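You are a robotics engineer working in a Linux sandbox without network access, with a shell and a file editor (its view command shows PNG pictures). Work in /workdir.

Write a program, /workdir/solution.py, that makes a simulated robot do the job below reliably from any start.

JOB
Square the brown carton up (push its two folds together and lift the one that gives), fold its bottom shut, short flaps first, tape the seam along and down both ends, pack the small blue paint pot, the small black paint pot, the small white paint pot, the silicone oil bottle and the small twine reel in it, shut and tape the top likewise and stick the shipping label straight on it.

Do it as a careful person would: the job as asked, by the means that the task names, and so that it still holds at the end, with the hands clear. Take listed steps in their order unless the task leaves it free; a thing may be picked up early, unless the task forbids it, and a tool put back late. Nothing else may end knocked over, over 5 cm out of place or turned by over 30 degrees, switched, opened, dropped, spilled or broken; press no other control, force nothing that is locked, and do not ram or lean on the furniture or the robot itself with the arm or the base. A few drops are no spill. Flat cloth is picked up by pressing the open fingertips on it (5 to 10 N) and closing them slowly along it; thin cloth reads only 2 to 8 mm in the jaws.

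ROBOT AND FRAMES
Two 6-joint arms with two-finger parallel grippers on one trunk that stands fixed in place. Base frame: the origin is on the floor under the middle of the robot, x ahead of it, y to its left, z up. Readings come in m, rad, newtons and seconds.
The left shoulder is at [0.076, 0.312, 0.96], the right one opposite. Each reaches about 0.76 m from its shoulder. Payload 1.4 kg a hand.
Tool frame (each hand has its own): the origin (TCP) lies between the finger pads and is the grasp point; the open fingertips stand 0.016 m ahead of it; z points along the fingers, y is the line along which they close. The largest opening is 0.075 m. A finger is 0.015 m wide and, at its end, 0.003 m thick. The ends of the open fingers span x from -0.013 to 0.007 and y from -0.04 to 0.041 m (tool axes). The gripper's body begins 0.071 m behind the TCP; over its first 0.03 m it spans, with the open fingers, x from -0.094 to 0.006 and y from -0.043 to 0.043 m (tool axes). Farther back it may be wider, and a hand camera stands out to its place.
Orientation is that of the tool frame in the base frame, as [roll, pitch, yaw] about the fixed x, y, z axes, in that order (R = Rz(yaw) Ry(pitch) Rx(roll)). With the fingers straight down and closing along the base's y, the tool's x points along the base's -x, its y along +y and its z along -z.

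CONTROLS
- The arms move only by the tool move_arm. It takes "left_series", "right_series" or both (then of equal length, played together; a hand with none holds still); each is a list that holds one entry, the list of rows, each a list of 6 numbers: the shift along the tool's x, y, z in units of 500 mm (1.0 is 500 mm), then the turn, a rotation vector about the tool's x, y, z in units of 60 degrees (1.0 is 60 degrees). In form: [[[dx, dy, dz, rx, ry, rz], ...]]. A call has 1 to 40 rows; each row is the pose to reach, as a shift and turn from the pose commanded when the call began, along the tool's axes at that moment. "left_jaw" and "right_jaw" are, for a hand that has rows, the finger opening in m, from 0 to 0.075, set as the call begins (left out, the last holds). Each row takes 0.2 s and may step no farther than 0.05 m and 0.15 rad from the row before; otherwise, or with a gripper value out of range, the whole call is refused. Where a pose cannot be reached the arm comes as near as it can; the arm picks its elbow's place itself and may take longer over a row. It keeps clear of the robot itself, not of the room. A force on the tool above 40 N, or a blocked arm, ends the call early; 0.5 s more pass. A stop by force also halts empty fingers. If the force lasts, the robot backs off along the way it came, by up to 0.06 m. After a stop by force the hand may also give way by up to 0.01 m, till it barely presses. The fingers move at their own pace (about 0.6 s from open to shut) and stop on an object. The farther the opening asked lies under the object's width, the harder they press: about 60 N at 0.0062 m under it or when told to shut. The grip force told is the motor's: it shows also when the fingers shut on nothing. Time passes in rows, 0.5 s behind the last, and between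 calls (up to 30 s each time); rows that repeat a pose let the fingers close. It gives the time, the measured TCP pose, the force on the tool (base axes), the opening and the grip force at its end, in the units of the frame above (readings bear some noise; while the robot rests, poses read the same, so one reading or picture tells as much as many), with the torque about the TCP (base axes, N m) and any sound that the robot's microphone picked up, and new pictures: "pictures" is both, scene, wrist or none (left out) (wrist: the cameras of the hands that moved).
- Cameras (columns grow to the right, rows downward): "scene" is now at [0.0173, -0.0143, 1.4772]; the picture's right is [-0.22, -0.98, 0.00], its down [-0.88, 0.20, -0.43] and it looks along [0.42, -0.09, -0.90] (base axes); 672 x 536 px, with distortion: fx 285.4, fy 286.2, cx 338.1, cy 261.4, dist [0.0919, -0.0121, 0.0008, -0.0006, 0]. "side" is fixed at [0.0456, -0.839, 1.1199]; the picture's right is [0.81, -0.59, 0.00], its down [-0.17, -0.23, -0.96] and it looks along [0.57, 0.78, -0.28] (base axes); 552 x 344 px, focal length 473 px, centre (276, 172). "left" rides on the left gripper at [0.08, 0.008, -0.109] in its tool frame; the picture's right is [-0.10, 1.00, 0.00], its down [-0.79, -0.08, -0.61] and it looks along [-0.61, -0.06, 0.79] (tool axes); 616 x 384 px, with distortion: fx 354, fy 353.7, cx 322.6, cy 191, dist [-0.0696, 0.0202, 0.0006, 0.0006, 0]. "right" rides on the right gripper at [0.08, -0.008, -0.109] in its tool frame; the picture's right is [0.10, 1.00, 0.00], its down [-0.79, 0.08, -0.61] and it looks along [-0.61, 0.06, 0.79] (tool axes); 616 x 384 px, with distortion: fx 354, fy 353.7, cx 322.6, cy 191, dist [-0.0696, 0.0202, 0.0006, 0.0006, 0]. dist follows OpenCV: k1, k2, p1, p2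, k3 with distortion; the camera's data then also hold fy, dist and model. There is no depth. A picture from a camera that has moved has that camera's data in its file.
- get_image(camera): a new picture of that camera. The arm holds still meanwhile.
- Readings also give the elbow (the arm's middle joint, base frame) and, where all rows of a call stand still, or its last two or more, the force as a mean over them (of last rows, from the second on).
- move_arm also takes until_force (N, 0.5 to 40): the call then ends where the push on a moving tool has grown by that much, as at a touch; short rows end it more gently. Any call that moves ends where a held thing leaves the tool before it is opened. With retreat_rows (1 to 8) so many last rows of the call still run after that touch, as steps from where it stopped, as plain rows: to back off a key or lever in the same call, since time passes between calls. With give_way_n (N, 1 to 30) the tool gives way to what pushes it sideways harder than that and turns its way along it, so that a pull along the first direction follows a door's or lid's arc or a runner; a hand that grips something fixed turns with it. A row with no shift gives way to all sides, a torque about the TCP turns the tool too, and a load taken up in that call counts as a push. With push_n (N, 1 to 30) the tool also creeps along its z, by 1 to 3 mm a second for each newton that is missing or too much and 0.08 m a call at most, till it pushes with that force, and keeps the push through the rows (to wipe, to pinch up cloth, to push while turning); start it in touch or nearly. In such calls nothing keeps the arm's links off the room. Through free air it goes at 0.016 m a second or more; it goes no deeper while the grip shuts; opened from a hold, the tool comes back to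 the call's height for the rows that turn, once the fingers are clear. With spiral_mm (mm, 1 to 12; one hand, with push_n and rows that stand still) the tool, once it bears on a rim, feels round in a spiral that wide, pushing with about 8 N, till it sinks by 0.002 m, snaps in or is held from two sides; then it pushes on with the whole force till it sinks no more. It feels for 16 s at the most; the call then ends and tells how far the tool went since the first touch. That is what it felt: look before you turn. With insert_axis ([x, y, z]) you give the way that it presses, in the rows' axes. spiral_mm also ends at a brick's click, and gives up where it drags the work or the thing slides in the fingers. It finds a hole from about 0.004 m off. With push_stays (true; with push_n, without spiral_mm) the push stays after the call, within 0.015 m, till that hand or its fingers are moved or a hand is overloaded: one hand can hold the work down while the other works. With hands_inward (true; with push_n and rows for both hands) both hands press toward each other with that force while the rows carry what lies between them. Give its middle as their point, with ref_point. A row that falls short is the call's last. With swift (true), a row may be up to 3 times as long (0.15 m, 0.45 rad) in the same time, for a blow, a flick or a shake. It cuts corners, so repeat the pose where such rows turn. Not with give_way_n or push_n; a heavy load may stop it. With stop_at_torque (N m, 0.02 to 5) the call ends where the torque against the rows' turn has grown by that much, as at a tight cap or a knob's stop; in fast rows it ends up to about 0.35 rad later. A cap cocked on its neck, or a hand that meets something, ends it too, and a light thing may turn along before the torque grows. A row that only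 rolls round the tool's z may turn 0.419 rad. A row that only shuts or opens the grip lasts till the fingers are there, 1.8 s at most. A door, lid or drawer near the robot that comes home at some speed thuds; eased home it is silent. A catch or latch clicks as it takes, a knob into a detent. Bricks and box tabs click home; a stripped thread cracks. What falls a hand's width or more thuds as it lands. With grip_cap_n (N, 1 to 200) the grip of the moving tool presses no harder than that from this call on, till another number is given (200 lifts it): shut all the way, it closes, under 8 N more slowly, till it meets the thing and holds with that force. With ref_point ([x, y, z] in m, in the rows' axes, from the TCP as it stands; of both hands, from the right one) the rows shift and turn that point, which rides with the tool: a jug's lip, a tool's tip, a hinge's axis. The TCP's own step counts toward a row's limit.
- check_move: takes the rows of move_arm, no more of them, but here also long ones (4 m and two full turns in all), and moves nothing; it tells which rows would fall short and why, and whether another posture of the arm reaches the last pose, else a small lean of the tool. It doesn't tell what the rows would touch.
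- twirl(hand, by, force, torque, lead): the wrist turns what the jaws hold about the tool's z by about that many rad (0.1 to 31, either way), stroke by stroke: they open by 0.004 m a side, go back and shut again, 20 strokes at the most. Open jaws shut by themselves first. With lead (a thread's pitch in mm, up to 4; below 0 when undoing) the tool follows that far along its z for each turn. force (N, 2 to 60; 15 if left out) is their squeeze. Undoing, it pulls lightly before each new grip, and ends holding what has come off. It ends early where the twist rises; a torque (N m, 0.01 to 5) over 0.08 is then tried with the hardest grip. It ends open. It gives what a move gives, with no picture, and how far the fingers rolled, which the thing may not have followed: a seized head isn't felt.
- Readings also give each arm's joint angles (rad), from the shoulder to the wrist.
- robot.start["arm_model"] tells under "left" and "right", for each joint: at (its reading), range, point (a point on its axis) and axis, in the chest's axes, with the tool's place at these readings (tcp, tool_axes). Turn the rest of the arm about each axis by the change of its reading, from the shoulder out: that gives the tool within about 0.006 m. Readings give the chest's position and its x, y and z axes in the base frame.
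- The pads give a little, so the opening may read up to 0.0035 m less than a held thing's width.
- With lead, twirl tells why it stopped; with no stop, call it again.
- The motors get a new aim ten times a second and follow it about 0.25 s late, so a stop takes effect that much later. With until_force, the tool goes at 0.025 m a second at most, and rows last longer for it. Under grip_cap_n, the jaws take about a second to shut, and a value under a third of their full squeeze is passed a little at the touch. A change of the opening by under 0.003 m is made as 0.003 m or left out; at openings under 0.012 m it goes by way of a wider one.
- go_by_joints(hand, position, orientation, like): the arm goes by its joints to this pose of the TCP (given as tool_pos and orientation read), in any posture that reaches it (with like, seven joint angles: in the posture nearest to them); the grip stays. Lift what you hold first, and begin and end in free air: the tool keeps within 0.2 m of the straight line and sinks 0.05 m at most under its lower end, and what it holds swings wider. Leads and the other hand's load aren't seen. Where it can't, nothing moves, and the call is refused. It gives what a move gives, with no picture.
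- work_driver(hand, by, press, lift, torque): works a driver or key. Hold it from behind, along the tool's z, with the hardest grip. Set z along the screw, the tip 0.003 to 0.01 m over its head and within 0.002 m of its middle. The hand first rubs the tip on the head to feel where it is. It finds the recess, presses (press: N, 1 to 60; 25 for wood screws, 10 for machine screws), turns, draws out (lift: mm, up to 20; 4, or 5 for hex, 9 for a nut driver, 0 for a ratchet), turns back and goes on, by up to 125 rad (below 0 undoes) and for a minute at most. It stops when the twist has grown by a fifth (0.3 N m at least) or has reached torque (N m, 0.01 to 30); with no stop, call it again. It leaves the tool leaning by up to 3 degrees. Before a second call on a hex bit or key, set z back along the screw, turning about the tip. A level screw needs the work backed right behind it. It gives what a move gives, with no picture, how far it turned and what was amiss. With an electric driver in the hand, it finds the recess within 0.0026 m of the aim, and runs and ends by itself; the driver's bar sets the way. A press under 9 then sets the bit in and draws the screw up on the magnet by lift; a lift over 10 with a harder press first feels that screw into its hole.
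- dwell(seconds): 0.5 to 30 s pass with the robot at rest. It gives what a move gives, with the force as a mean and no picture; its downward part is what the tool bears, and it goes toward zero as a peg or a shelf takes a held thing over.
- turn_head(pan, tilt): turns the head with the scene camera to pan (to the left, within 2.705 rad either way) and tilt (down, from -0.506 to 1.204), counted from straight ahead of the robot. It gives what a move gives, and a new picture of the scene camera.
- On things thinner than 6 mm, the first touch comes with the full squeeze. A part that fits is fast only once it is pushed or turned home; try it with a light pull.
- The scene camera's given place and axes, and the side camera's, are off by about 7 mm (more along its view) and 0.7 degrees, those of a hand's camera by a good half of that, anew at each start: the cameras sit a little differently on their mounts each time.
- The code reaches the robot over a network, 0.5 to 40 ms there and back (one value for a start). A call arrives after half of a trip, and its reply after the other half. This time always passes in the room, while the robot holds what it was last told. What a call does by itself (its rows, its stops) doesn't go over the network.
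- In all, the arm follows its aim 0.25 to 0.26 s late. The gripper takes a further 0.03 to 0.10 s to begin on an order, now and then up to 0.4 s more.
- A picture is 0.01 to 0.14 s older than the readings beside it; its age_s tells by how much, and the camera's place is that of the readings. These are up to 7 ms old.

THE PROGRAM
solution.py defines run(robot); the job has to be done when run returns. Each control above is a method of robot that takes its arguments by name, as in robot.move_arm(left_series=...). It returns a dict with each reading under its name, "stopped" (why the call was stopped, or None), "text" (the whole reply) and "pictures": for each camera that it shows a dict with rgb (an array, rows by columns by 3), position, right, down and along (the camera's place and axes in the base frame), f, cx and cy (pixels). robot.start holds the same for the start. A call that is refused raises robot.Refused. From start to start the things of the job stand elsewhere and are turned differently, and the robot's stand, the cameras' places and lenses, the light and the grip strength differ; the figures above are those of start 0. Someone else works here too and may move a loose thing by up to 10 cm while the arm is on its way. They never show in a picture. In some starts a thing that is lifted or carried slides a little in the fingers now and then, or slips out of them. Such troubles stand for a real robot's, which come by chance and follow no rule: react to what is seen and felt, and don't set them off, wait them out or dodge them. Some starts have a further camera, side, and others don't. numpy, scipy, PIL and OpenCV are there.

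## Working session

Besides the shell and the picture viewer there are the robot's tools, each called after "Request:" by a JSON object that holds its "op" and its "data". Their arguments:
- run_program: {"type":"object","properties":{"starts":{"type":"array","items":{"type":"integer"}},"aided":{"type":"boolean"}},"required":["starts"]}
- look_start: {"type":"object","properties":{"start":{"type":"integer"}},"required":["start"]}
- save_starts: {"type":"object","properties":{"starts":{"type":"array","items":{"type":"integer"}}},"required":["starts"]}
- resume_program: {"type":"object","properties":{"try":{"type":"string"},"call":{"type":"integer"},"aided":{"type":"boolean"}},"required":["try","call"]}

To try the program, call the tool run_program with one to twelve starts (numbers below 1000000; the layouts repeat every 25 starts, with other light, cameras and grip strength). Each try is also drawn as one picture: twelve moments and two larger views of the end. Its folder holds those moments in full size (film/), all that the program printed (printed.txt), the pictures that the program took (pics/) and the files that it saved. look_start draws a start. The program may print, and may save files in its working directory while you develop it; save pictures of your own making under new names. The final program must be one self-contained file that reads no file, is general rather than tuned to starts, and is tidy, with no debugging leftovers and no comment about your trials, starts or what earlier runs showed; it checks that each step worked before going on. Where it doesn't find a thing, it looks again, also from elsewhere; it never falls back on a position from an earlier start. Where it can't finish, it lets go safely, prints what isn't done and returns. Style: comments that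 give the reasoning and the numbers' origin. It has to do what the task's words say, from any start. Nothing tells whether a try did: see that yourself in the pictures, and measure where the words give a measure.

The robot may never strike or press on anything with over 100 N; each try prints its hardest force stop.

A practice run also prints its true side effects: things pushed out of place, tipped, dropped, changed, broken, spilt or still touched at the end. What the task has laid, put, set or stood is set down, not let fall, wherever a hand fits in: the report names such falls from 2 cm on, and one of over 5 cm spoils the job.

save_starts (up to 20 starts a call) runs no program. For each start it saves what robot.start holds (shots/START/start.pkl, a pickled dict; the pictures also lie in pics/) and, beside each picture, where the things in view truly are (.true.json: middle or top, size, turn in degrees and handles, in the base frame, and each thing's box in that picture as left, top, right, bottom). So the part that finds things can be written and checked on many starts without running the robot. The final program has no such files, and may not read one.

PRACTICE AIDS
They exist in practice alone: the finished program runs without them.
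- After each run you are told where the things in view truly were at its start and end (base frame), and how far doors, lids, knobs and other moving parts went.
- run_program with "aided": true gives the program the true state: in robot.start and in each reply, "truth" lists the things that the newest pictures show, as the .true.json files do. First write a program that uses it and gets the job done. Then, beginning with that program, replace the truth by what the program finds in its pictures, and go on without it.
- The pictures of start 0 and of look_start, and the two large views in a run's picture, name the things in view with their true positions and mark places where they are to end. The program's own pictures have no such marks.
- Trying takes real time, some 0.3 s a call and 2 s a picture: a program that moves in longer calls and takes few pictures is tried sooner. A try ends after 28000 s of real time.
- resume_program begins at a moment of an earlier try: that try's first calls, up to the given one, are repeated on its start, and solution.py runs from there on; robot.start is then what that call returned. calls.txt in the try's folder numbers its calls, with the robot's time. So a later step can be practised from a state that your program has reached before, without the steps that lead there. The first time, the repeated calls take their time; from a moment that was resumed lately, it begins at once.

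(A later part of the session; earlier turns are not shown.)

```bash
cd /workdir && cat s.sh g.sh && W=170 ./s.sh 12 | head -150
```

```text
#!/bin/bash
# summary of the last n runs
for R in $(ls -d runs/* | tail -${1:-4}); do echo "# $R $(grep '^==' $R/out.txt | tail -1 | cut -c1-70)"; grep "Could not\|FAILED\|While\|GAVE\|Error\|STOP\|heard.*\(thud\|clat\|crack\)\|^   label\|SHORT\|File" $R/out.txt | cut -c1-${W:-170} | head -${N:-14}; done
#!/bin/bash
# g.sh run from to : log between call numbers
awk -v a=$2 -v b=$3 '{n=($1=="=="||$1=="ck"||$1=="FAILED")?$2:$1; if(n~/^[0-9]+$/) c=n+0; if(c>=a&&c<=b) print}' runs/$1*/out.txt | grep -v "^ *ck \|${X:-zzzz}" | sed 's/np.float64//g; s/\([0-9]\)\.\([] ]\)/\1\2/g; s/  */ /g; s/\[ /[/g; s/ \]/]/g; s/see carton/C/' | cut -c1-${W:-200}
# runs/138_start127 == 1093 t1792 (1573s) DONE
Could not make room: it does not stay in its place.
FAILED 47 ['make_room:1634', 'move_gun:1741', 'carry_gun:1682', 'take_gun:1430', 'approach:1282']
Could not fold the bottom flaps: a flap does not go down.
FAILED 284 ['fold_flaps:2087', 'fold_near_flap:2059', 'fold:2024']
   label [-7. -7.] 1.2
# runs/138_start128 == 57 t117 (147s) square the carton up
Could not square the carton up: the carton is not to be seen.
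FAILED 117 ['square_up:1841', 'locate_lying:1288', 'track:1269', 'find:1255']
Could not square the carton up: the carton is not to be seen.
FAILED 171 ['square_up:1841', 'locate_lying:1288', 'track:1269', 'find:1255']
Could not square the carton up: the carton is not to be seen.
FAILED 205 ['square_up:1841', 'locate_lying:1288', 'track:1269', 'find:1255']
Could not square the carton up: the carton is not to be seen.
FAILED 249 ['square_up:1841', 'locate_lying:1288', 'track:1269', 'find:1255']
Could not square the carton up: the carton is not to be seen.
FAILED 304 ['square_up:1841', 'locate_lying:1288', 'track:1269', 'find:1255']
Could not square the carton up: the carton is not to be seen.
FAILED 348 ['square_up:1841', 'locate_lying:1288', 'track:1269', 'find:1255']
GAVE UP
# runs/138_start129 == 131 t261 (279s) fold the bottom flaps
    heard 281 thud
Could not fold the bottom flaps: the carton is not to be seen.
FAILED 303 ['fold_flaps:2087', 'fold_near_flap:2064', 'locate_carton:1297', 'track:1269', 'find:1255']
Could not fold the bottom flaps: the carton is not to be seen.
FAILED 312 ['take_stock:2612', 'see_flaps:1337', 'locate_carton:1297', 'track:1269', 'find:1255']
Could not fold the bottom flaps: the carton is not to be seen.
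FAILED 321 ['take_stock:2612', 'see_flaps:1337', 'locate_carton:1297', 'track:1269', 'find:1255']
Could not fold the bottom flaps: the carton is not to be seen.
FAILED 330 ['take_stock:2612', 'see_flaps:1337', 'locate_carton:1297', 'track:1269', 'find:1255']
Could not fold the bottom flaps: the carton is not to be seen.
FAILED 339 ['take_stock:2612', 'see_flaps:1337', 'locate_carton:1297', 'track:1269', 'find:1255']
Could not fold the bottom flaps: the carton is not to be seen.
FAILED 348 ['take_stock:2612', 'see_flaps:1337', 'locate_carton:1297', 'track:1269', 'find:1255']
GAVE UP
# runs/138_start134 == 295 t477 (438s) tape the first half of the bottom seam
    DEV 278 left 101mm 16deg [-0.02  0.1   0.04  0.1   0.14  0.  ] 1 STOP
    STOP 307 ['right'] stopped in row 1 (right hand): the arm was blocked (hand on something outside); the comman
    DEV 307 right 107mm 23deg [0.01 0.05 0.03 0.31 0.01 0.06] 1 STOP
Could not tape the first half of the bottom seam: a move ended early: stopped in row 1 (right hand): the arm was blocked (hand on something outside); the commanded pose i
FAILED 307 ['tape_half:2164', 'hold_flaps:2130', 'press_flaps:2110', 'lead:446', 'play:517']
    heard 365 thud
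Could not tape the first half of the bottom seam: a move ended early: stopped in row 29 (right hand): the held thing left the tool; the commanded pose is now the measured
FAILED 365 ['tape_half:2167', 'travel:463', 'play:517']
Could not tape the first half of the bottom seam: the tape gun is not to be seen.
FAILED 384 ['tape_half:2159', 'move_gun:1735', 'locate_gun:1416', 'find:1255']
Could not tape the first half of the bottom seam: the tape gun is not to be seen.
FAILED 399 ['tape_half:2159', 'move_gun:1735', 'locate_gun:1416', 'find:1255']
    SHORT 402 left hand out of reach, approached as far as the arm can row 4 (row 4: joint 4 at its end (1 is at the shoulder); short by 0.015 m and 0.017 rad)
Could not tape the first half of the bottom seam: the tape gun is not to be seen.
# runs/138_start138 == 278 t429 (386s) tape the first half of the bottom seam
    STOP 300 ['right'] stopped in row 2 (right hand): the arm was blocked (hand on something outside); the comman
    DEV 300 right 106mm 20deg [0.   0.05 0.05 0.24 0.03 0.02] 2 STOP
Could not tape the first half of the bottom seam: a move ended early: stopped in row 2 (right hand): the arm was blocked (hand on something outside); the commanded pose i
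FAILED 300 ['tape_half:2164', 'hold_flaps:2130', 'press_flaps:2110', 'lead:446', 'play:517']
    STOP 323 ['right'] stopped in row 2 (right hand): the arm was blocked (hand on something outside); the comman
    DEV 323 right 78mm 14deg [-0.    0.06  0.04  0.14 -0.02  0.01] 2 STOP
Could not tape the first half of the bottom seam: a move ended early: stopped in row 2 (right hand): the arm was blocked (hand on something outside); the commanded pose i
FAILED 323 ['tape_half:2164', 'hold_flaps:2130', 'press_flaps:2110', 'lead:446', 'play:517']
    STOP 343 ['right'] stopped in row 2 (right hand): the arm was blocked (hand on something outside); the comman
    DEV 343 right 88mm 16deg [ 0.    0.06  0.04  0.18 -0.    0.02] 2 STOP
Could not tape the first half of the bottom seam: a move ended early: stopped in row 2 (right hand): the arm was blocked (hand on something outside); the commanded pose i
FAILED 343 ['tape_half:2164', 'hold_flaps:2130', 'press_flaps:2110', 'lead:446', 'play:517']
    STOP 363 ['right'] stopped in row 1 (right hand): the arm was blocked (hand on something outside); the comman
    DEV 363 right 90mm 17deg [-0.    0.06  0.05  0.18 -0.    0.02] 1 STOP
# runs/138_start141 == 1110 t1819 (1539s) DONE
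   label [-4. -4.] 0.6
# runs/138_start142 == 1065 t1781 (1520s) DONE
   label [  4. -18.] 0.0
# runs/138_start144 == 1007 t1671 (1459s) DONE
    SHORT 485 right hand out of reach, approached as far as the arm can row 3 (row 3: the arm would meet the robot's body; short by 0.015 m and 0.0 rad)
   label [2. 8.] 1.7
# runs/138_start145 == 1128 t1870 (1587s) DONE
Could not square the carton up: the flat carton does not slide to its place.
FAILED 98 ['square_up:1837', 'slide_flat:1775']
    STOP 348 ['right'] stopped in row 1 (right hand): the arm was blocked (hand on something outside); the comman
    DEV 348 right 102mm 20deg [-0.    0.03  0.05  0.26  0.03  0.01] 1 STOP
Could not tape the first half of the bottom seam: a move ended early: stopped in row 1 (right hand): the arm was blocked (hand on something outside); the commanded pose i
FAILED 348 ['tape_half:2164', 'hold_flaps:2130', 'press_flaps:2110', 'lead:446', 'play:517']
    SHORT 433 right hand out of reach, approached as far as the arm can row 12 (row 12: the arm can't take that pose from this posture; short by 0.006 m and 0.0 rad)
   label [1. 1.] 0.8
# runs/138_start146 == 1069 t1759 (1440s) DONE
   label [-4.  7.] 0.8
# runs/138_start148 == 932 t1552 (1278s) tape the second half of the top seam
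    DEV 955 right 384mm 176deg [ 0.76 -1.07  1.14 -1.38 -0.05 -1.98] 32 STOP
Could not tape the second half of the top seam: a move ended early: stopped in row 1 (right hand): the held thing left the tool; the commanded pose is now the measured on
FAILED 955 ['tape_half:2167', 'travel:463', 'play:517']
Could not tape the second half of the top seam: the tape gun is not to be seen.
FAILED 973 ['tape_half:2159', 'move_gun:1735', 'locate_gun:1416', 'find:1255']
Could not tape the second half of the top seam: the tape gun is not to be seen.
FAILED 988 ['tape_half:2159', 'move_gun:1735', 'locate_gun:1416', 'find:1255']
Could not tape the second half of the top seam: the tape gun is not to be seen.
FAILED 1003 ['tape_half:2159', 'move_gun:1735', 'locate_gun:1416', 'find:1255']
Could not tape the second half of the top seam: the tape gun is not to be seen.
FAILED 1018 ['tape_half:2159', 'move_gun:1735', 'locate_gun:1416', 'find:1255']
Could not tape the second half of the top seam: the tape gun is not to be seen.
FAILED 1033 ['tape_half:2159', 'move_gun:1735', 'locate_gun:1416', 'find:1255']
GAVE UP
# runs/138_start149 == 1065 t1750 (1507s) DONE
   label [-7. -0.] 0.9
```

```bash
cd /workdir && sed -n '/def hold_right_flap/,/def grasp/p' src/p5_job.py
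```

```text
    def hold_right_flap(self):
        """Over the packed things the right flap cannot be creased, so the right hand holds it shut."""
        carton = self.carton

        def poses():
            # At the end the hand swings round to the right, out of the near flap's way.
            first, last = frame(R=carton.aim(-40, 17, -120)), frame(R=carton.aim(35, 18, -55))
            return ([carton.folding(RIGHT, angle, first[:3, :3], 0.035) for angle in carton.way_down(RIGHT, 88)]
                    + [touching(app(carton.flap(RIGHT, angle), [0, 0.035, 0.056]), blend(first, last, share)[:3, :3])
                       for angle, share in ((92, 0.5), (96, 1))])

        self.start_flap(RIGHT)
        self.hover_over(self.right, lambda: poses()[0])
        self.fold(self.right, RIGHT, poses)

    def fold_near_flap(self):
        """The left hand folds it, while the right one holds the right flap shut or the far one still."""
        left, right, carton = self.left, self.right, self.carton

        def poses():
            return [carton.folding(NEAR, angle, carton.aim(-80, 52, -90), -0.045)
                    for angle in (*carton.way_down(NEAR, 88), 92, 92)]

        holding, pinching = carton.rim == UPRIGHT and carton.flaps[NEAR] < 25, None
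        if holding:
            carton.flaps[RIGHT] = min(carton.flaps[RIGHT], SPRUNG)
            self.hold_right_flap()
        elif carton.flaps[FAR] < FOLDED:
            pinching = self.pinch_flap(FAR)
        self.locate_carton(True, free=[left])
        way = poses()
        left.travel(moved(way[0], UP * 0.035), self.clutter(), 0)
        self.fold(left, NEAR, poses)
        left.go(way[-6], moved(way[-9], UP * 0.06), step=0.02)
        carton.flaps[NEAR] = SPRUNG
        self.park(left)
        if pinching:
            self.locate_carton(True, free=[left])
            self.fold_far_flap(pinching)
        elif holding:
            right.go(moved(right.pose, [0, -0.02, 0.12]))

    def fold_far_flap(self, pinching=None):
        pinching = pinching or self.pinch_flap(FAR)
        # At 80 degrees the lower finger meets the short flap.
        self.right.lead([pinching(angle) for angle in (56, 68, 80, 80)], 6, step=0.012)
        trace('far', self.carton.pose)  #dev
        self.right.go(pinching(62), step=0.012)
        self.release_flap(FAR, pinching, SPRUNG - 6)

    def fold_flaps(self):
        """Fold those flaps that stand open, the short ones first."""
        carton = self.carton
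        steps = [(LEFT, lambda: self.crease_flap(LEFT)), (RIGHT, lambda: self.crease_flap(RIGHT)),
                 (NEAR, self.fold_near_flap), (FAR, self.fold_far_flap)]
        for side, step in steps:
            # Over the packed things the right flap is folded together with the near one.
            if (side in carton.in_view() and carton.flaps[side] < (70 if side % 2 else FOLDED)
                    and (side != RIGHT or carton.rim == BOTTOM_UP)):
                self.place_carton(self.home, 0.035 if carton.rim == UPRIGHT or side != LEFT else 0.045)
                step()
                self.park()
                self.locate_carton()
                if carton.flaps[side] < 30:
                    raise Trouble('a flap still stands open')

    def press_flaps(self):
        """The shut right fingers lie across both long flaps and press them down near the right end.

        The flaps' sideways pushes cancel, so that the empty carton stays where it is.
        """
        arm, carton = self.right, self.carton

        def poses(lean):
            heights = *np.linspace(FLAP * np.cos(np.radians(carton.flaps[FAR])), CARD, 6), CARD
            # The near flap's edge does not slide along the fingers, so they follow its arc.
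            return [touching(carton.point(np.interp(z, [CARD, 0.02, 0.04], [0.06, 0.055, 0.042]), -0.055, z),
                             carton.aim(*lean, -90)) for z in heights]

        lean = arm.choose(itertools.product((0, 10, 20, 30), (50, 55, 60)), lambda lean: poses(lean)[::6],
                          cost=lambda lean: abs(lean[0] - 20) / 1000 + abs(lean[1] - 55) / 500)[0]
        if VERBOSE: print('   bar lean', lean, np.round(arm.chosen, 3))  #dev
        self.hover_over(arm, lambda: poses(lean)[0])
        arm.lead(poses(lean), 9)
        trace('bar', carton.pose)  #dev
        if app(arm.pose, TIP)[2] > carton.point(0, 0, 0.032)[2]:
            raise Trouble('the long flaps do not go down')
        carton.flaps[[NEAR, FAR]] = 78

    def hold_flaps(self):
        """Each left fingertip keeps one long flap down near the left end, with 10 N between them.

        Sprung flaps lie too far apart to be caught by them, so the right hand presses them down first.
        """
        arm, carton, opening = self.left, self.carton, 0.044

        def poses():
            # Leaning less, the hand would not reach; from 50 degrees on the fingertips lose their hold.
            return [touching(app(carton.flap(NEAR, angle), [0, -0.072, 0.055]), carton.aim(-68, 37),
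                             HEEL - [0, opening / 2, 0]) for angle in (*carton.way_down(NEAR, 88), 92, 92)]

        sprung = carton.flaps[FAR] < 70
        if sprung:
            self.press_flaps()
        self.approach(lambda near: self.locate_carton(near, [arm]) if near else carton.pose,
                      lambda: arm.travel(moved(poses()[0], UP * 0.035), self.clutter(), opening))
        arm.lead([moved(poses()[0], UP * 0.012), *poses()], 12, part=HEEL)
        # The push to the right stands against the roller's.
        arm.go(arm.pose, push=carton.pose[:3, :3] @ [0, -2.5, -10], part=HEEL, step=0.01)
        trace(f'held {np.degrees(np.arccos(-arm.pose[2, 2])):.0f}', carton.pose)  #dev
        # The short flaps under them may keep them 10 degrees up, till the roller comes.
        if app(arm.pose, HEEL)[2] > carton.point(0, 0, 0.027)[2]:
            raise Trouble('the long flaps do not go down')
        carton.flaps = SHUT.copy()
        if sprung:
            self.right.go(moved(self.right.pose, UP * 0.05), step=0.015)
            self.park(self.right)
        self.locate_carton(True, free=[self.right])
        if carton.flaps.min() < 70:
            raise Trouble('a flap still stands open')
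        x, y, _ = app(inv(carton.pose) @ arm.pose, HEEL)
        if abs(x) > 0.014 or not 0.045 < y < 0.095:
            raise Trouble('the carton has slid from under the fingers')

    # ----- Taping -----

    def tape_half(self):
        """Lay a strip from halfway down the right wall, over the edge, to 40 mm past the middle.

        The gun cannot be brought down the left wall, so the carton is turned round for the other half.
        """
        left, right, carton = self.left, self.right, self.carton
        self.move_gun(self.gun_rest)
        if self.misses and carton.flaps.min() > 70 and not self.tape_fault():
            return
        self.fold_flaps()
        self.place_carton(self.home, 0.025)
        self.hold_flaps()
        self.take_gun(WORKING_GRIP, free=[right])
        roller = Roller(right, carton, self.grip, self.asides[0])
        right.travel(roller.pose(-0.16, 0.01), self.clutter())
        trace_gun('there')  #dev
        right.lead([roller.pose(-0.16, 0.01)] * 2, 12)
        roller = Roller(right, carton, self.see_gun_in_hand(), self.asides[0])
        # The wall is 101 mm high, and the top's strip has to begin on bare card, above the bottom's.
        start = -0.05 if carton.rim == BOTTOM_UP else -0.045
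        right.lead([roller.pose(-0.135, z) for z in (-0.025, start, start)], 12)
        self.rig.heard = ''  #dev
        wall = roller.climb(start)
        trace('corner', carton.pose)  #dev
        roller.run(wall + 0.06)
        # By now the tape holds the flaps, and the gun needs the left hand's place.
        left.go(left.pose, moved(left.pose, carton.pose[:3, :3] @ [0, 0.07, 0.02]), step=0.02)
        self.park(left)
        roller.run(0.04)
        trace('laid', carton.pose)  #dev
        # Lifting the gun draws the tape across the blade.
        right.go(roller.pose(0.04, 0.045), roller.pose(0.04, 0.14), step=0.015)
        if VERBOSE: print('   heard', self.rig.heard.count('rip'), self.rig.heard.count('snap'))  #dev
        trace_gun('cut')  #dev
        self.put_gun(self.gun_rest)
        self.park()
        self.locate_carton()
        fault = self.tape_fault()
        if fault:
            self.asides.append(self.asides.pop(0))
            raise Trouble(fault)

    def tape_fault(self):
        """What is amiss with the strip on the right half, or None."""
        carton, picture = self.carton, self.look_at_end()
        taped = self.tape_on_end(picture)
        # The strip is 48 mm wide: 12 grid places, so 72 of them are 24 mm of its length.
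        if (taped[:, 1] > carton.rim - 0.04).sum() < 72:
            return 'the tape does not run down the end'
        seam = app(carton.pose, cuboid((-0.006, 0.006), np.arange(-0.095, 0.01, 0.005), [carton.rim + CARD]))
        for each in (picture, self.eye.scene()):
            # Where the tape mirrors a lamp it shows neither its own colour nor the card's.
            covered = each.at(np.maximum(each.layer('tape'), 1 - each.layer('card')), each.project(seam)).mean()
            print('   covered', round(covered, 2))  #dev
            if covered > 0.75:
                return None
        return 'the tape does not cover the seam'

    # ----- Packing -----

    def grasp(self, arm, item, foot, tilts=None):
```

```bash
cd /workdir && W=220 ./g.sh 138_start138 255 325
```

```text
 257 C [0.426 -0.214] -18 [90 50 96 45 95] 0.76 0.82 0.9 e [1 6] bb=38 fb=42 lb=98 rb=99 lw=92
 lost 258 ['right'] 
 lost 260 ['right'] 
 lost 262 ['right'] 
 lost 264 ['right'] 
 lost 266 ['right'] 
 271 far r [29 -70 193] o12 F[1 -2 10]
 276 left r [8 -66 294] o33 F[1 -0 -1]
 278 SURE carton [0.424 -0.212] -23 [92 50 96 42 95] 0.64 0.76 0.7 e 
 278 C [0.411 -0.203] -23 [89 51 96 34 95] 1.00 0.94 0.7 e 
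== 278 t429 (386s) tape the first half of the bottom seam
 279 see tape gun [0.208 -0.742] -1 0.99 0.78 1.7 e [7 9 0] -1 
 280 C [0.41 -0.203] -23 [89 52 96 34 95] 0.99 0.94 0.7 e 
 281 C [0.41 -0.203] -23 [89 52 96 34 95] 1.00 0.94 0.7 e 
 284 C [0.41 -0.203] -22 [89 52 96 34 95] 1.00 0.93 0.7 e [5 5] bb=34 fb=42 lb=98 rb=98 lw=89
 287 wrung l [8 114 148] o0 F[-1 6 0] r [24 -112 159] o0 F[-2 -5 -0]
 291 C [0.459 -0.222] 5 [88 47 96 35 95] 0.98 0.92 0.7 e 
 bar lean (20, 55) [0.251 0.153]
 292 C [0.459 -0.222] 4 [88 44 96 35 95] 0.98 0.93 0.7 e 
 294 C [0.459 -0.222] 4 [88 44 96 35 95] 0.98 0.84 0.7 e [5 6] bb=34 fb=42 lb=98 rb=98 lw=88
 STOP 300 ['right'] stopped in row 2 (right hand): the arm was blocked (hand on something outside); the comman
 DEV 300 right 106mm 20deg [0 0.05 0.05 0.24 0.03 0.02] 2 STOP
Could not tape the first half of the bottom seam: a move ended early: stopped in row 2 (right hand): the arm was blocked (hand on something outside); the commanded pose is now the measured one.
FAILED 300 ['tape_half:2164', 'hold_flaps:2130', 'press_flaps:2110', 'lead:446', 'play:517']
 308 C [0.447 -0.231] -3 [88 46 96 38 95] 0.99 0.94 0.8 e 
 flaps [54 96 42 95] bb=37 fb=42 lb=98 rb=98 ft=2
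 313 see tape gun [0.208 -0.742] -1 0.99 0.77 1.6 e [7 9 0] -1 
 314 C [0.447 -0.232] -3 [88 52 96 38 95] 0.98 0.93 0.8 e 
 bar lean (20, 55) [0.35 0.15]
 315 C [0.447 -0.232] -3 [88 50 96 38 95] 0.99 0.94 0.8 e 
 317 C [0.447 -0.231] -4 [88 50 96 38 95] 0.99 0.82 0.7 e [6 5] bb=37 fb=42 lb=98 rb=98 lw=88
 STOP 323 ['right'] stopped in row 2 (right hand): the arm was blocked (hand on something outside); the comman
 DEV 323 right 78mm 14deg [-0 0.06 0.04 0.14 -0.02 0.01] 2 STOP
Could not tape the first half of the bottom seam: a move ended early: stopped in row 2 (right hand): the arm was blocked (hand on something outside); the commanded pose is now the measured one.
FAILED 323 ['tape_half:2164', 'hold_flaps:2130', 'press_flaps:2110', 'lead:446', 'play:517']
```

```bash
cd /workdir && sed -n '/^class Arm/,/^class Rig/p' src/p1_arm.py; sed -n '/^class Rig/,$p' src/p1_arm.py
```

```text
class Arm:
    """One arm. Poses given to it and read from it are true ones, angles are the motors'."""

    def __init__(self, rig, name):
        self.rig, self.name, self.side = rig, name, 1 if name == 'right' else -1
        self.zero = np.zeros(6)  # true minus read joint angles, from the calibration
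        self.load = Load()
        self.read(rig.robot.start)
        self.sent = self.reading

    def read(self, reply):
        R = Rotation.from_euler('xyz', reply[self.name + '_orientation']).as_matrix()
        self.reading = frame(reply[self.name + '_tool_pos'], R)
        self.opening, self.squeeze = reply[self.name + '_opening'], reply[self.name + '_finger_force']
        self.joints = list(reply[self.name + '_joint angles'])

    @property
    def other(self):
        return self.rig.left if self.side > 0 else self.rig.right

    @property
    def ordered(self):
        return angles_for(self.side, self.sent)[0]

    @property
    def angles(self):
        """The motors' angles, less what the servos' pull bends the gears."""
        read = angles_for(self.side, self.reading)[0]
        return read - GEAR * SERVO * (self.ordered - read)

    @property
    def pose(self):
        return self.posture(self.angles).tools[0]

    def posture(self, angles):
        return Posture(self.side, angles + self.zero + Posture(self.side, angles + self.zero).sag())

    def solve(self, poses):
        true = angles_for(self.side, poses)
        return true - self.zero - Posture(self.side, true).sag()

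    def heading(self, point):
        """The direction from the shoulder to a point."""
        return np.degrees(np.arctan2(point[1] + self.side * SHOULDER[1], point[0] - SHOULDER[0]))

    def give(self, angles, push=ZERO, part=TIP):
        """How far the joints give under the load and when the part pushes with that force."""
        at = Posture(self.side, angles)
        return GIVE * (at.levers(part)[0] @ push + at.levers(self.load.middle)[0, :, 2] * self.load.weight)

    def target(self, pose, push=ZERO, part=TIP, lag=0.0):
        """The angles to order for a pose. Out of range the part keeps its place and the hand leans."""
        q = self.solve(pose)[0]
        ahead = lag + self.give(q.clip(LOW, HIGH), push, part)
        # An arm that trails its order by 0.1 m is taken for blocked.
        ahead *= min(1, 0.08 / (np.linalg.norm(ahead @ Posture(self.side, q).levers(ZERO)[0]) + 1e-6))
        low, high = LOW + 0.03 - ahead.clip(None, 0), HIGH - 0.03 - ahead.clip(0)
        if ((q < low) | (q > high)).any():
            def miss(angles):
                tool = self.posture(angles).tools[0]
                return np.r_[app(tool, part) - app(pose, part), 0.02 * turn_between(pose, tool)]

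            best = least_squares(miss, q.clip(low + 0.01, high - 0.01), bounds=(low, high), gtol=1e-9)
            if np.linalg.norm(best.fun) > 0.015:
                raise Trouble(f'the {self.name} hand cannot reach {pose[:3, 3].round(2)}')
            q = best.x
        return q + ahead

    def lag(self, cap, push=ZERO, part=TIP):
        """How far the joints trail the order, scaled down to what a force of cap newtons would do."""
        q = self.angles
        lag = self.ordered - q - self.give(q, push, part)
        force = np.linalg.lstsq(Posture(self.side, q).levers(TIP)[0] * GIVE[:, None], lag, rcond=None)[0]
        return lag * min(1.0, cap / (np.linalg.norm(force) + 1e-6))

    def balls(self, loaded=True):
        """Balls that hold the arm as it stands, and its load."""
        at = self.posture(self.angles)
        hand = np.r_[HAND_BALLS, self.load.balls] if loaded else HAND_BALLS
        return np.c_[np.r_[at.carry(hand[:, :3])[0], at.links[0]], np.r_[hand[:, 3], LINK_RADII]]

    def room(self, angles, boxes, opening=0.0, balls=None, behind=0.02):
        """For each row of angles the least distance from the boxes, the balls and the trunk.

        Only the parts of the fingers count whose z lies under behind.
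        """
        at, hand = Posture(self.side, angles + self.zero), hand_points(opening)
        hand = np.r_[np.c_[hand, np.zeros(len(hand))][hand[:, 2] < behind], self.load.balls]
        points = np.concatenate([at.carry(hand[:, :3]), at.links], 1)
        gaps = distance(points, boxes)
        if balls is not None:
            between = cdist(points.reshape(-1, 3), balls[:, :3]) - balls[:, 3]
            gaps = np.minimum(gaps, between.min(1).reshape(gaps.shape))
        # The last five balls lie on the upper arm and the elbow, which belong next to the trunk.
        gaps[:, :-5] = np.minimum(gaps[:, :-5], distance(points[:, :-5], TRUNK))
        return (gaps - np.r_[hand[:, 3], LINK_RADII]).min(1)

    def choose(self, options, poses_of, boxes=(), opening=0.0, behind=0.02, cost=lambda option: 0.0):
        """The option whose poses the arm takes best, and its merit less the option's cost.

        The merit is 0 with 0.12 rad to spare in the joints and 15 mm of room, and falls below that.
        """
        options = list(options)
        q = self.solve([poses_of(option) for option in options])
        joints = spare(q).reshape(len(options), -1).min(1)
        room = self.room(q.clip(LOW, HIGH), boxes, opening, behind=behind).reshape(len(options), -1).min(1)
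        merits = 1.5 * (joints - 0.12).clip(None, 0) + 12 * (room - 0.015).clip(None, 0)
        merits -= [cost(option) for option in options]
        self.chosen = joints[merits.argmax()], room[merits.argmax()]  #dev
        return options[merits.argmax()], merits.max()

    def go(self, *poses, push=ZERO, part=TIP, **options):
        """Move along straight lines through the poses."""
        last, way = self.pose, []
        for pose in poses:
            pieces = 1 + int(apart(last, pose) / 0.04)
            way += [self.target(blend(last, pose, (i + 1) / pieces), push, part) for i in range(pieces)]
            last = pose
        self.rig.play({self: way}, **options)

    def lead(self, poses, cap=8.0, push=ZERO, part=TIP, jaw=None, step=0.02):
        """Bring the hand to each pose in turn, ordering it ahead by what it trails (up to cap N)."""
        for pose in poses:
            self.rig.play({self: [self.target(pose, push, part, self.lag(cap, push, part))]}, step, jaw)

    def travel(self, pose, boxes, jaw=None):
        """Move to a pose through free air, round the boxes and the other arm."""
        if not self.load.weight and self.squeeze > 5 and self.opening > 0.001:
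            self.grip(0.06)  # they have caught something by mistake
        for _ in range(4):
            if self.room(self.angles[None], boxes, self.opening)[0] < 0:
                self.go(moved(self.pose, UP * 0.03))
        opening, balls = max(self.opening, jaw or 0.0), self.other.balls()
        goal = self.target(pose)
        above = self.solve([moved(end, UP * z) for end in (self.pose, pose) for z in (0.04, 0.08)])
        # A moving arm strays from its way by up to 20 mm. Where only a narrower way is open, it goes slowly.
        for margin, step in ((0.04, 0.045), (0.018, 0.035), (0.005, 0.02)):
            way = find_route(self.angles.clip(LOW, HIGH), goal - self.give(goal), above,
                             lambda Q: self.room(Q, [BENCH, *boxes], opening, balls), margin)
            if way is not None:
                return self.rig.play({self: [q + self.give(q) for q in way]}, step, jaw)
            print('    NARROW', D.n, self.name, margin)  #dev
        raise Trouble(f'the {self.name} arm finds no way to {pose[:3, 3].round(2)}')

    def grip(self, jaw, force=None):
        """Set the fingers and wait for them; a force caps this and all later grips."""
        cap = {} if force is None else {'grip_cap_n': force}
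        self.rig.play({self: [self.ordered] * 4}, jaw=jaw, **cap)
        return self.opening


class Rig:
class Rig:
    """The robot: its two arms, and the calls that move them."""

    def __init__(self, robot):
        self.robot = robot
        self.left, self.right = Arm(self, 'left'), Arm(self, 'right')
        self.arms = self.left, self.right
        self.heard = ''  #dev

    def call(self, control, **arguments):
        try:
            reply = getattr(self.robot, control)(**arguments)
        except self.robot.Refused as why:
            raise Trouble(f'{control} was refused: {why}') from why
        if 'left_tool_pos' in reply:
            for arm in self.arms:
                arm.read(reply)
        self.heard += str(reply.get('heard') or '')  #dev
        return reply

    def play(self, ways, step=0.03, jaw=None, patience=2, brushes=0, **options):
        """Move arms through equally many way points (angles), in rows of at most step metres."""
        rows = {arm: [arm.ordered] for arm in ways}
        for points in zip(*ways.values()):
            goals = {arm: q.clip(LOW + 0.005, HIGH - 0.005) for arm, q in zip(ways, points)}
            count = 1
            for arm, goal in goals.items():
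                tools = Posture(arm.side, np.linspace(rows[arm][-1], goal, 11)).tools
                for A, B in zip(tools, tools[1:]):
                    # A row may turn 0.15 rad; short rows turn less in proportion.
                    turned = np.linalg.norm(turn_between(A, B)) / min(0.135, 6 * step)
                    count = max(count, int(np.ceil(10 * max(apart(A, B) / step, turned))))
            for arm, goal in goals.items():
                rows[arm] += list(np.linspace(rows[arm][-1], goal, count + 1)[1:])
        idle = {arm: [arm.ordered] for arm in self.arms if arm not in ways}
        for first in range(1, len(rows[arm]), 40):
            stopped = self.send({arm: Q[first:first + 40] for arm, Q in rows.items()}, jaw, options)
            if not stopped:
                continue
            # Fingers that only brush past a flap count as having held it and lost it.
            brushed = 'left the tool' in stopped and not any(arm.load.weight for arm in ways)
            row = re.search(r'row (\d+)', stopped)
            if not row or not (brushed and brushes < 30 or 'short by' in stopped and patience):
                raise Trouble(f'a move ended early: {stopped}')
            if brushed and idle:
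                self.play(idle)
            if brushed and idle and brushes % 5 == 4:
                jaw = min(arm.opening + 0.004, 0.075)  # a flap that is cocked between them stops every row
            rest = {arm: Q[first + int(row[1]) - brushed:] for arm, Q in rows.items()}
            if rest[arm]:
                self.play(rest, step, jaw, patience - (not brushed), brushes + brushed, **options)
            return

    def send(self, rows, jaw, options):
        """One call of move_arm. Returns why it ended early, or None."""
        arguments = dict(options)
        tools = {arm: [arm.sent, *Posture(arm.side, Q).tools] for arm, Q in rows.items()}
        for arm in rows:
            arguments[arm.name + '_series'] = [[
                np.r_[app(inv(arm.sent), M[:3, 3]) / 0.5, turn_between(arm.sent, M) / (np.pi / 3)].tolist()
                for M in tools[arm][1:]]]
            if jaw is not None:
                arguments[arm.name + '_jaw'] = float(jaw)
        reply = self.call('move_arm', **arguments)
        if reply['stopped']:
            # After a stop of either arm, the rows of both count from where the hands are.
            for arm in self.arms:
                arm.sent = arm.reading
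            print('    STOP' if 'left the tool' not in reply['stopped'] else '    lost', D.n, [a.name for a in rows], reply['stopped'][:90] if 'left the tool' not in reply['stopped'] else '')  #dev
            return reply['stopped']
        short = {arm: re.search(r'row (\d+).*short by ([\d.]+) m and ([\d.]+) rad', str(text))
                 for arm in rows for key, text in reply.items() if key.startswith(arm.name + ' hand')}
        short = {arm: found for arm, found in short.items() if found}
        for arm in rows:
            # A row that falls short is the call's last, for both arms.
            last = min([int(found[1]) for found in short.values()] + [len(rows[arm])])
            before, arm.sent = tools[arm][last - 1:last + 1]
            if arm in short:
                missing = max(float(short[arm][2]) / (apart(before, arm.sent) + 0.002),
                              float(short[arm][3]) / (np.linalg.norm(turn_between(before, arm.sent)) + 0.02))
                self.order_anew(arm, blend(arm.sent, before, min(1.5 * missing, 1)))
        return next((found[0] for found in short.values()), None)

    def order_anew(self, arm, tool):
        """The robot does not tell where it aims after a row fell short, so it is given a pose outright."""
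        arm.sent = tool
        try:
            self.call('go_by_joints', hand=arm.name, position=tool[:3, 3].tolist(), like=arm.joints,
                      orientation=Rotation.from_matrix(tool[:3, :3]).as_euler('xyz').tolist())
        except Trouble as why:
            print(f'The {arm.name} arm may aim some millimetres off: {why}.')

    def lead(self, pairs, cap=6.0, step=0.02):
        """Arm.lead for both hands at once, through pairs of poses (left, right)."""
        for pair in pairs:
            self.play({arm: [arm.target(pose, lag=arm.lag(cap))] for arm, pose in zip(self.arms, pair)}, step)
```

```bash
cd /workdir && ls runs/138_start138 | head -30; sed -n '290,302p' runs/138_start138/calls.txt | cut -c1-400; cat src/dev.py | head -120
```

```text
calls.txt
ck0037.pkl
ck0057.pkl
ck0102.pkl
ck0119.pkl
ck0164.pkl
ck0211.pkl
ck0278.pkl
ck0279.pkl
ck0313.pkl
ck0333.pkl
ck0353.pkl
ck0373.pkl
ck0393.pkl
film
film.png
o0004_001.jpg
o0037_002.jpg
o0037_003.jpg
o0037_004.jpg
o0037_005.jpg
o0037_006.jpg
o0037_007.jpg
o0037_008.jpg
o0039_009.jpg
o0040_010.jpg
o0042_011.jpg
o0057_012.jpg
o0058_013.jpg
o0059_014.jpg
290 455.2 s move_arm
291 455.2 s get_image
292 455.4 s get_image
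293 464.1 s move_arm
294 464.1 s get_image
295 465.3 s move_arm
296 466.2 s move_arm
297 467.2 s move_arm
298 468.1 s move_arm
299 469.1 s move_arm
300 470.5 s move_arm
301 471.3 s move_arm
302 472.6 s move_arm
import sys,os,glob,pickle,traceback,time as _time
np.set_printoptions(precision=3,suppress=True,linewidth=220)
class D: n=0; truth={}; new={}; job=None; t=0; k=0; reply={}; pic=0
_call=Rig.call
def call(self,control,**a):
    D.n+=1; r=_call(self,control,**a); D.t=r.get('time',D.t); D.reply=r
    if control in('get_image','turn_head'): D.new={t['name']:t for t in r.get('truth') or []}; D.truth.update(D.new)
    for k in r:
        if k.startswith(('left hand','right hand')): print('    SHORT',D.n,k,str(r[k])[:200])
    if r.get('heard') and not set(str(r['heard']).replace(',',' ').split())<= {'rip'} and VERBOSE: print('    heard',D.n,r['heard'])
    return r
Rig.call=call
def overlay(p,parts,out=200,zoom=1.5):
    uv=p.project(np.concatenate([a for a,_ in parts])).clip(-200,900); u,v=(uv.min(0)+uv.max(0))/2; k=out/max(np.ptp(uv,axis=0).max()*zoom,50)
    A=np.array([[k,0,out/2-k*u],[0,k,out/2-k*v]]); rgb=p.rgb[:,:,::-1].copy(); rgb[p.hidden]=rgb[p.hidden]//2+np.uint8([60,0,0]); im=cv2.warpAffine(rgb,A,(out,out),flags=cv2.INTER_CUBIC)
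    for P,c in parts: cv2.polylines(im,[cv2.convexHull(((p.project(P)*k+A[:,2]).clip(-4000,4000)*16).astype(np.int32))],1,(0,255,0) if c else (255,0,255),1,16,4)
    return im
def keep(p,parts,tag):
    D.k+=1; im=overlay(p,parts,260); cv2.putText(im,f'{D.n} {tag}',(2,12),0,0.4,(0,255,255)); cv2.imwrite(f'o{D.n:04d}_{D.k:03d}.jpg',im)
def flaps():
    return ' '.join(f"{n.split()[2][0]}{n.split()[3][0]}={v['now']:.0f}" for n,v in sorted(D.new.items(),key=lambda x:x[0].split()[::-1]) if 'now' in v and abs(v['now'])>1 and n.split()[2:]not in(['back','wall'],['right','wall']))
def check(what,seen,p,model):
    M=seen.pose; e=''; t=D.new
    try:
        if 'carton' in what:
            c=D.job.carton
            if c is None: v=t['brown carton']; e=((M[:2,3]-v['centre'][:2])*1000).round(),round(wrapped(yaw_of(M)-v['yaw']-90,180))
            else:
                P={n.split()[2]:np.array(v['pivot']) for n,v in t.items() if n.endswith('flap')}; a,b=('left','right') if 'left' in P and 'right' in P else ('front','back'); e=((M[:3,3]-(P[a]+P[b])/2)[:2]*1000).round()
        elif 'gun' in what: v=t['red tape gun']; e=((M[:3,3]-v['handles'][0])*1000).round(),round(wrapped(yaw_of(M)-v['yaw'],180))
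        elif 'label' in what: v=t['shipping label']; e=((M[:3,3]-v['centre'])*1000).round(),round(wrapped(yaw_of(M)-v['yaw']-90,180))
        else: v=[x for n,x in t.items() if what in n][0]; e=((M[:2,3]-v['centre'][:2])*1000).round(),v['tilt']
    except (KeyError,IndexError): pass
    print(f'   {D.n} {"see" if seen.clear else "SURE" if seen.sure else "UNSURE"} {what}',M[:2,3],round(yaw_of(M)),*([seen.shape.round()] if len(seen.shape) else []),f'{seen.share:.2f} {seen.score:.2f} {seen.doubt[:2].max()*1000:.1f}','e',*(e if isinstance(e,tuple) else [e]),flaps() if 'carton' in what else '')
    keep(p,model(M,*seen.shape),what)
    if not seen.clear or KEEP: p.layers={}; pickle.dump((p.__dict__,what,M,seen.shape,t),open(f'see{D.n:04d}_{D.k:03d}.pkl','wb'))
def check_held(x,share,pics,G,G0):
    v=D.truth.get('red tape gun'); print(f'   {D.n} held',(x[:3]*1000).round(),np.degrees(x[3:]).round(1),round(share,2),'roller moved',((app(G,ROLLER)-app(G0,ROLLER))*1000).round(),v and ('e',((G[:3,3]-v['handles'][0])*1000).round(),((app(G,[0.093,0.019,0])-v['centre'])*1000).round()))
    for p in pics: keep(p,gun(G),'held')
def trace(tag,C,look=True):
    if not VERBOSE: return
    j=D.job; s=''
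    for a in j.rig.arms:
        if apart(a.pose,PARKED[a.name])>0.1: s+=f' {a.name[0]} {(app(inv(C)@a.pose,TIP)*1000).round()} o{a.opening*1000:.0f} F{np.round(D.reply.get(a.name+"_ft_force",ZERO))}'
    if look and VERBOSE>1:
        try: j.rig.call('get_image',camera='side')
        except Trouble: j.rig.call('get_image',camera='scene')
        s+=' '+flaps(); v=D.new.get('brown carton')
        if v and not('pack' in D.name or 'label' in D.name): s+=f" c{np.round(v['centre'],3)} t{v.get('tilt')}" 
    for n,v in D.new.items():
        if VERBOSE>1 and look and ('label' in n and 'label' in D.name or D.name[9:] in n and 'pack' in D.name): s+=f" {n[-3:]} {(app(inv(C),v['centre'])*1000).round()} t{v.get('tilt')} y{round(wrapped(v.get('yaw',0)-yaw_of(C),180))}"
    print(f'    {D.n} {tag}{s}')
def pack_(o):
    if isinstance(o,Item): return ('Item',ITEMS.index(o))
    if isinstance(o,(Rig,Eye,Arm)): return ('skip',)
    if isinstance(o,dict): return ('dict',[(pack_(k),pack_(v)) for k,v in o.items()])
    if isinstance(o,list): return ('list',[pack_(v) for v in o])
    if type(o).__name__ in('Standing','Load'): return ('obj',type(o).__name__,pack_(o.__dict__))
    return ('v',o)
def unpack_(o):
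    if o[0]=='Item': return ITEMS[o[1]]
    if o[0]=='dict': return {unpack_(k):unpack_(v) for k,v in o[1] if v[0]!='skip'}
    if o[0]=='list': return [unpack_(v) for v in o[1]]
    if o[0]=='obj': x=object.__new__(globals()[o[1]]); x.__dict__.update(unpack_(o[2])); return x
    return o[1]
def parts_(j): return [j,j.left,j.right,j.eye]
def save_ck(j):
    pickle.dump(dict(t=D.t,n=D.n,i=D.i,name=D.name,tool=list(j.right.reading[:3,3])+list(j.left.reading[:3,3]),state=[pack_(o.__dict__) for o in parts_(j)]),open(f'ck{D.n:04d}.pkl','wb'))
_place=Job.place_carton
def place_carton(self,*a):
    if getattr(D,'name',0): save_ck(self); print('   ck',D.n)
    return _place(self,*a)
Job.place_carton=place_carton
def run(robot):
    sys.stdout=open('out.txt','w',buffering=1); t=robot.start['time']; first=0; t0=_time.time()
    if t>0:
        for f in sorted(glob.glob('/workdir/runs/*/ck*.pkl'))[::-1]:
            c=pickle.load(open(f,'rb'))
            if abs(c['t']-t)<0.3 and np.allclose(c['tool'],robot.start['right_tool_pos']+robot.start['left_tool_pos'],atol=0.0005): break
        else:
            if not BASE: print('NO CHECKPOINT'); return
            f=glob.glob('/workdir/runs/'+BASE)[0]; c=pickle.load(open(f,'rb')); c['loose']=1
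        start=robot.start
        robot.start=dict(robot.start,pictures=pickle.load(open('/workdir/shots/0/start.pkl','rb'))['pictures'])
    j=D.job=Job(robot)
    if t>0:
        for o,s in zip(parts_(j),c['state']): o.__dict__.update(unpack_(s))
        names=[n for n,_ in j.steps()]; first=names.index(c['name']) if c['name'] in names else c['i']; D.n=c['n']; D.t=t; print('resumed',f)
        if 'loose' in c:
            j.eye.head=None
            for a in j.rig.arms: a.read(start); j.rig.order_anew(a,a.reading)
    for i,(name,step) in enumerate(j.steps()):
        if i<first: continue
        print(f'== {D.n} t{D.t:.0f} ({_time.time()-t0:.0f}s) {name}')
        D.i,D.name=i,name
        if i: save_ck(j)
        if STOP and name in STOP: break
        try:
            if not j.attempt(name,step): print('GAVE UP'); break
        except Exception: print(traceback.format_exc()); break
    else: print(f'== {D.n} t{D.t:.0f} ({_time.time()-t0:.0f}s) DONE')
_send=Rig.send
def send(self,rows,jaw,options):
    r=_send(self,rows,jaw,options)
    for a,Q in rows.items():
        T=Posture(a.side,Q[-1]).tools[0]; d=apart(T,a.reading); e=Q[-1]-angles_for(a.side,a.reading)[0]
        if d>0.1 or r and 'blocked' in r: print(f'    DEV {D.n} {a.name} {d*1000:.0f}mm {np.degrees(np.linalg.norm(turn_between(T,a.reading))):.0f}deg',e.round(2),len(Q),'STOP' if r else '')
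    return r
Rig.send=send
def trace_gun(tag):
    if VERBOSE<2: return
    j=D.job; j.rig.call('get_image',camera='scene'); v=D.new.get('red tape gun')
    if not v: j.rig.call('get_image',camera='right'); v=D.new.get('red tape gun')
    if v and tag in('hanging','swung','touched','down'):
        d=j.right.pose[:3,:3].T@(np.array(v['centre'])-v['handles'][0]); print('   gun',D.n,tag,v['handles'][0],v['centre'],'r',round(np.degrees(np.arctan2(d[0],d[2]))),'tcp',j.right.pose[:3,3],'o',round(j.right.opening*1000,1),'N',j.right.squeeze)
    elif v:
        G=inv(j.right.pose@inv(j.grip)); a,b=app(G,v['handles'][0]),app(G,v['centre']); print('   gun',D.n,tag,(a*1000).round(),(b*1000).round(),'droop',round(np.degrees(np.arctan2(a[2]-b[2],0.093)),1),'o',round(j.right.opening*1000,1),'N',j.right.squeeze,'t',round(D.t))
def true_cant(tag):
    if not CANTS: return
    j=D.job; j.rig.call('get_image',camera='scene'); v=D.new.get('red tape gun')
```

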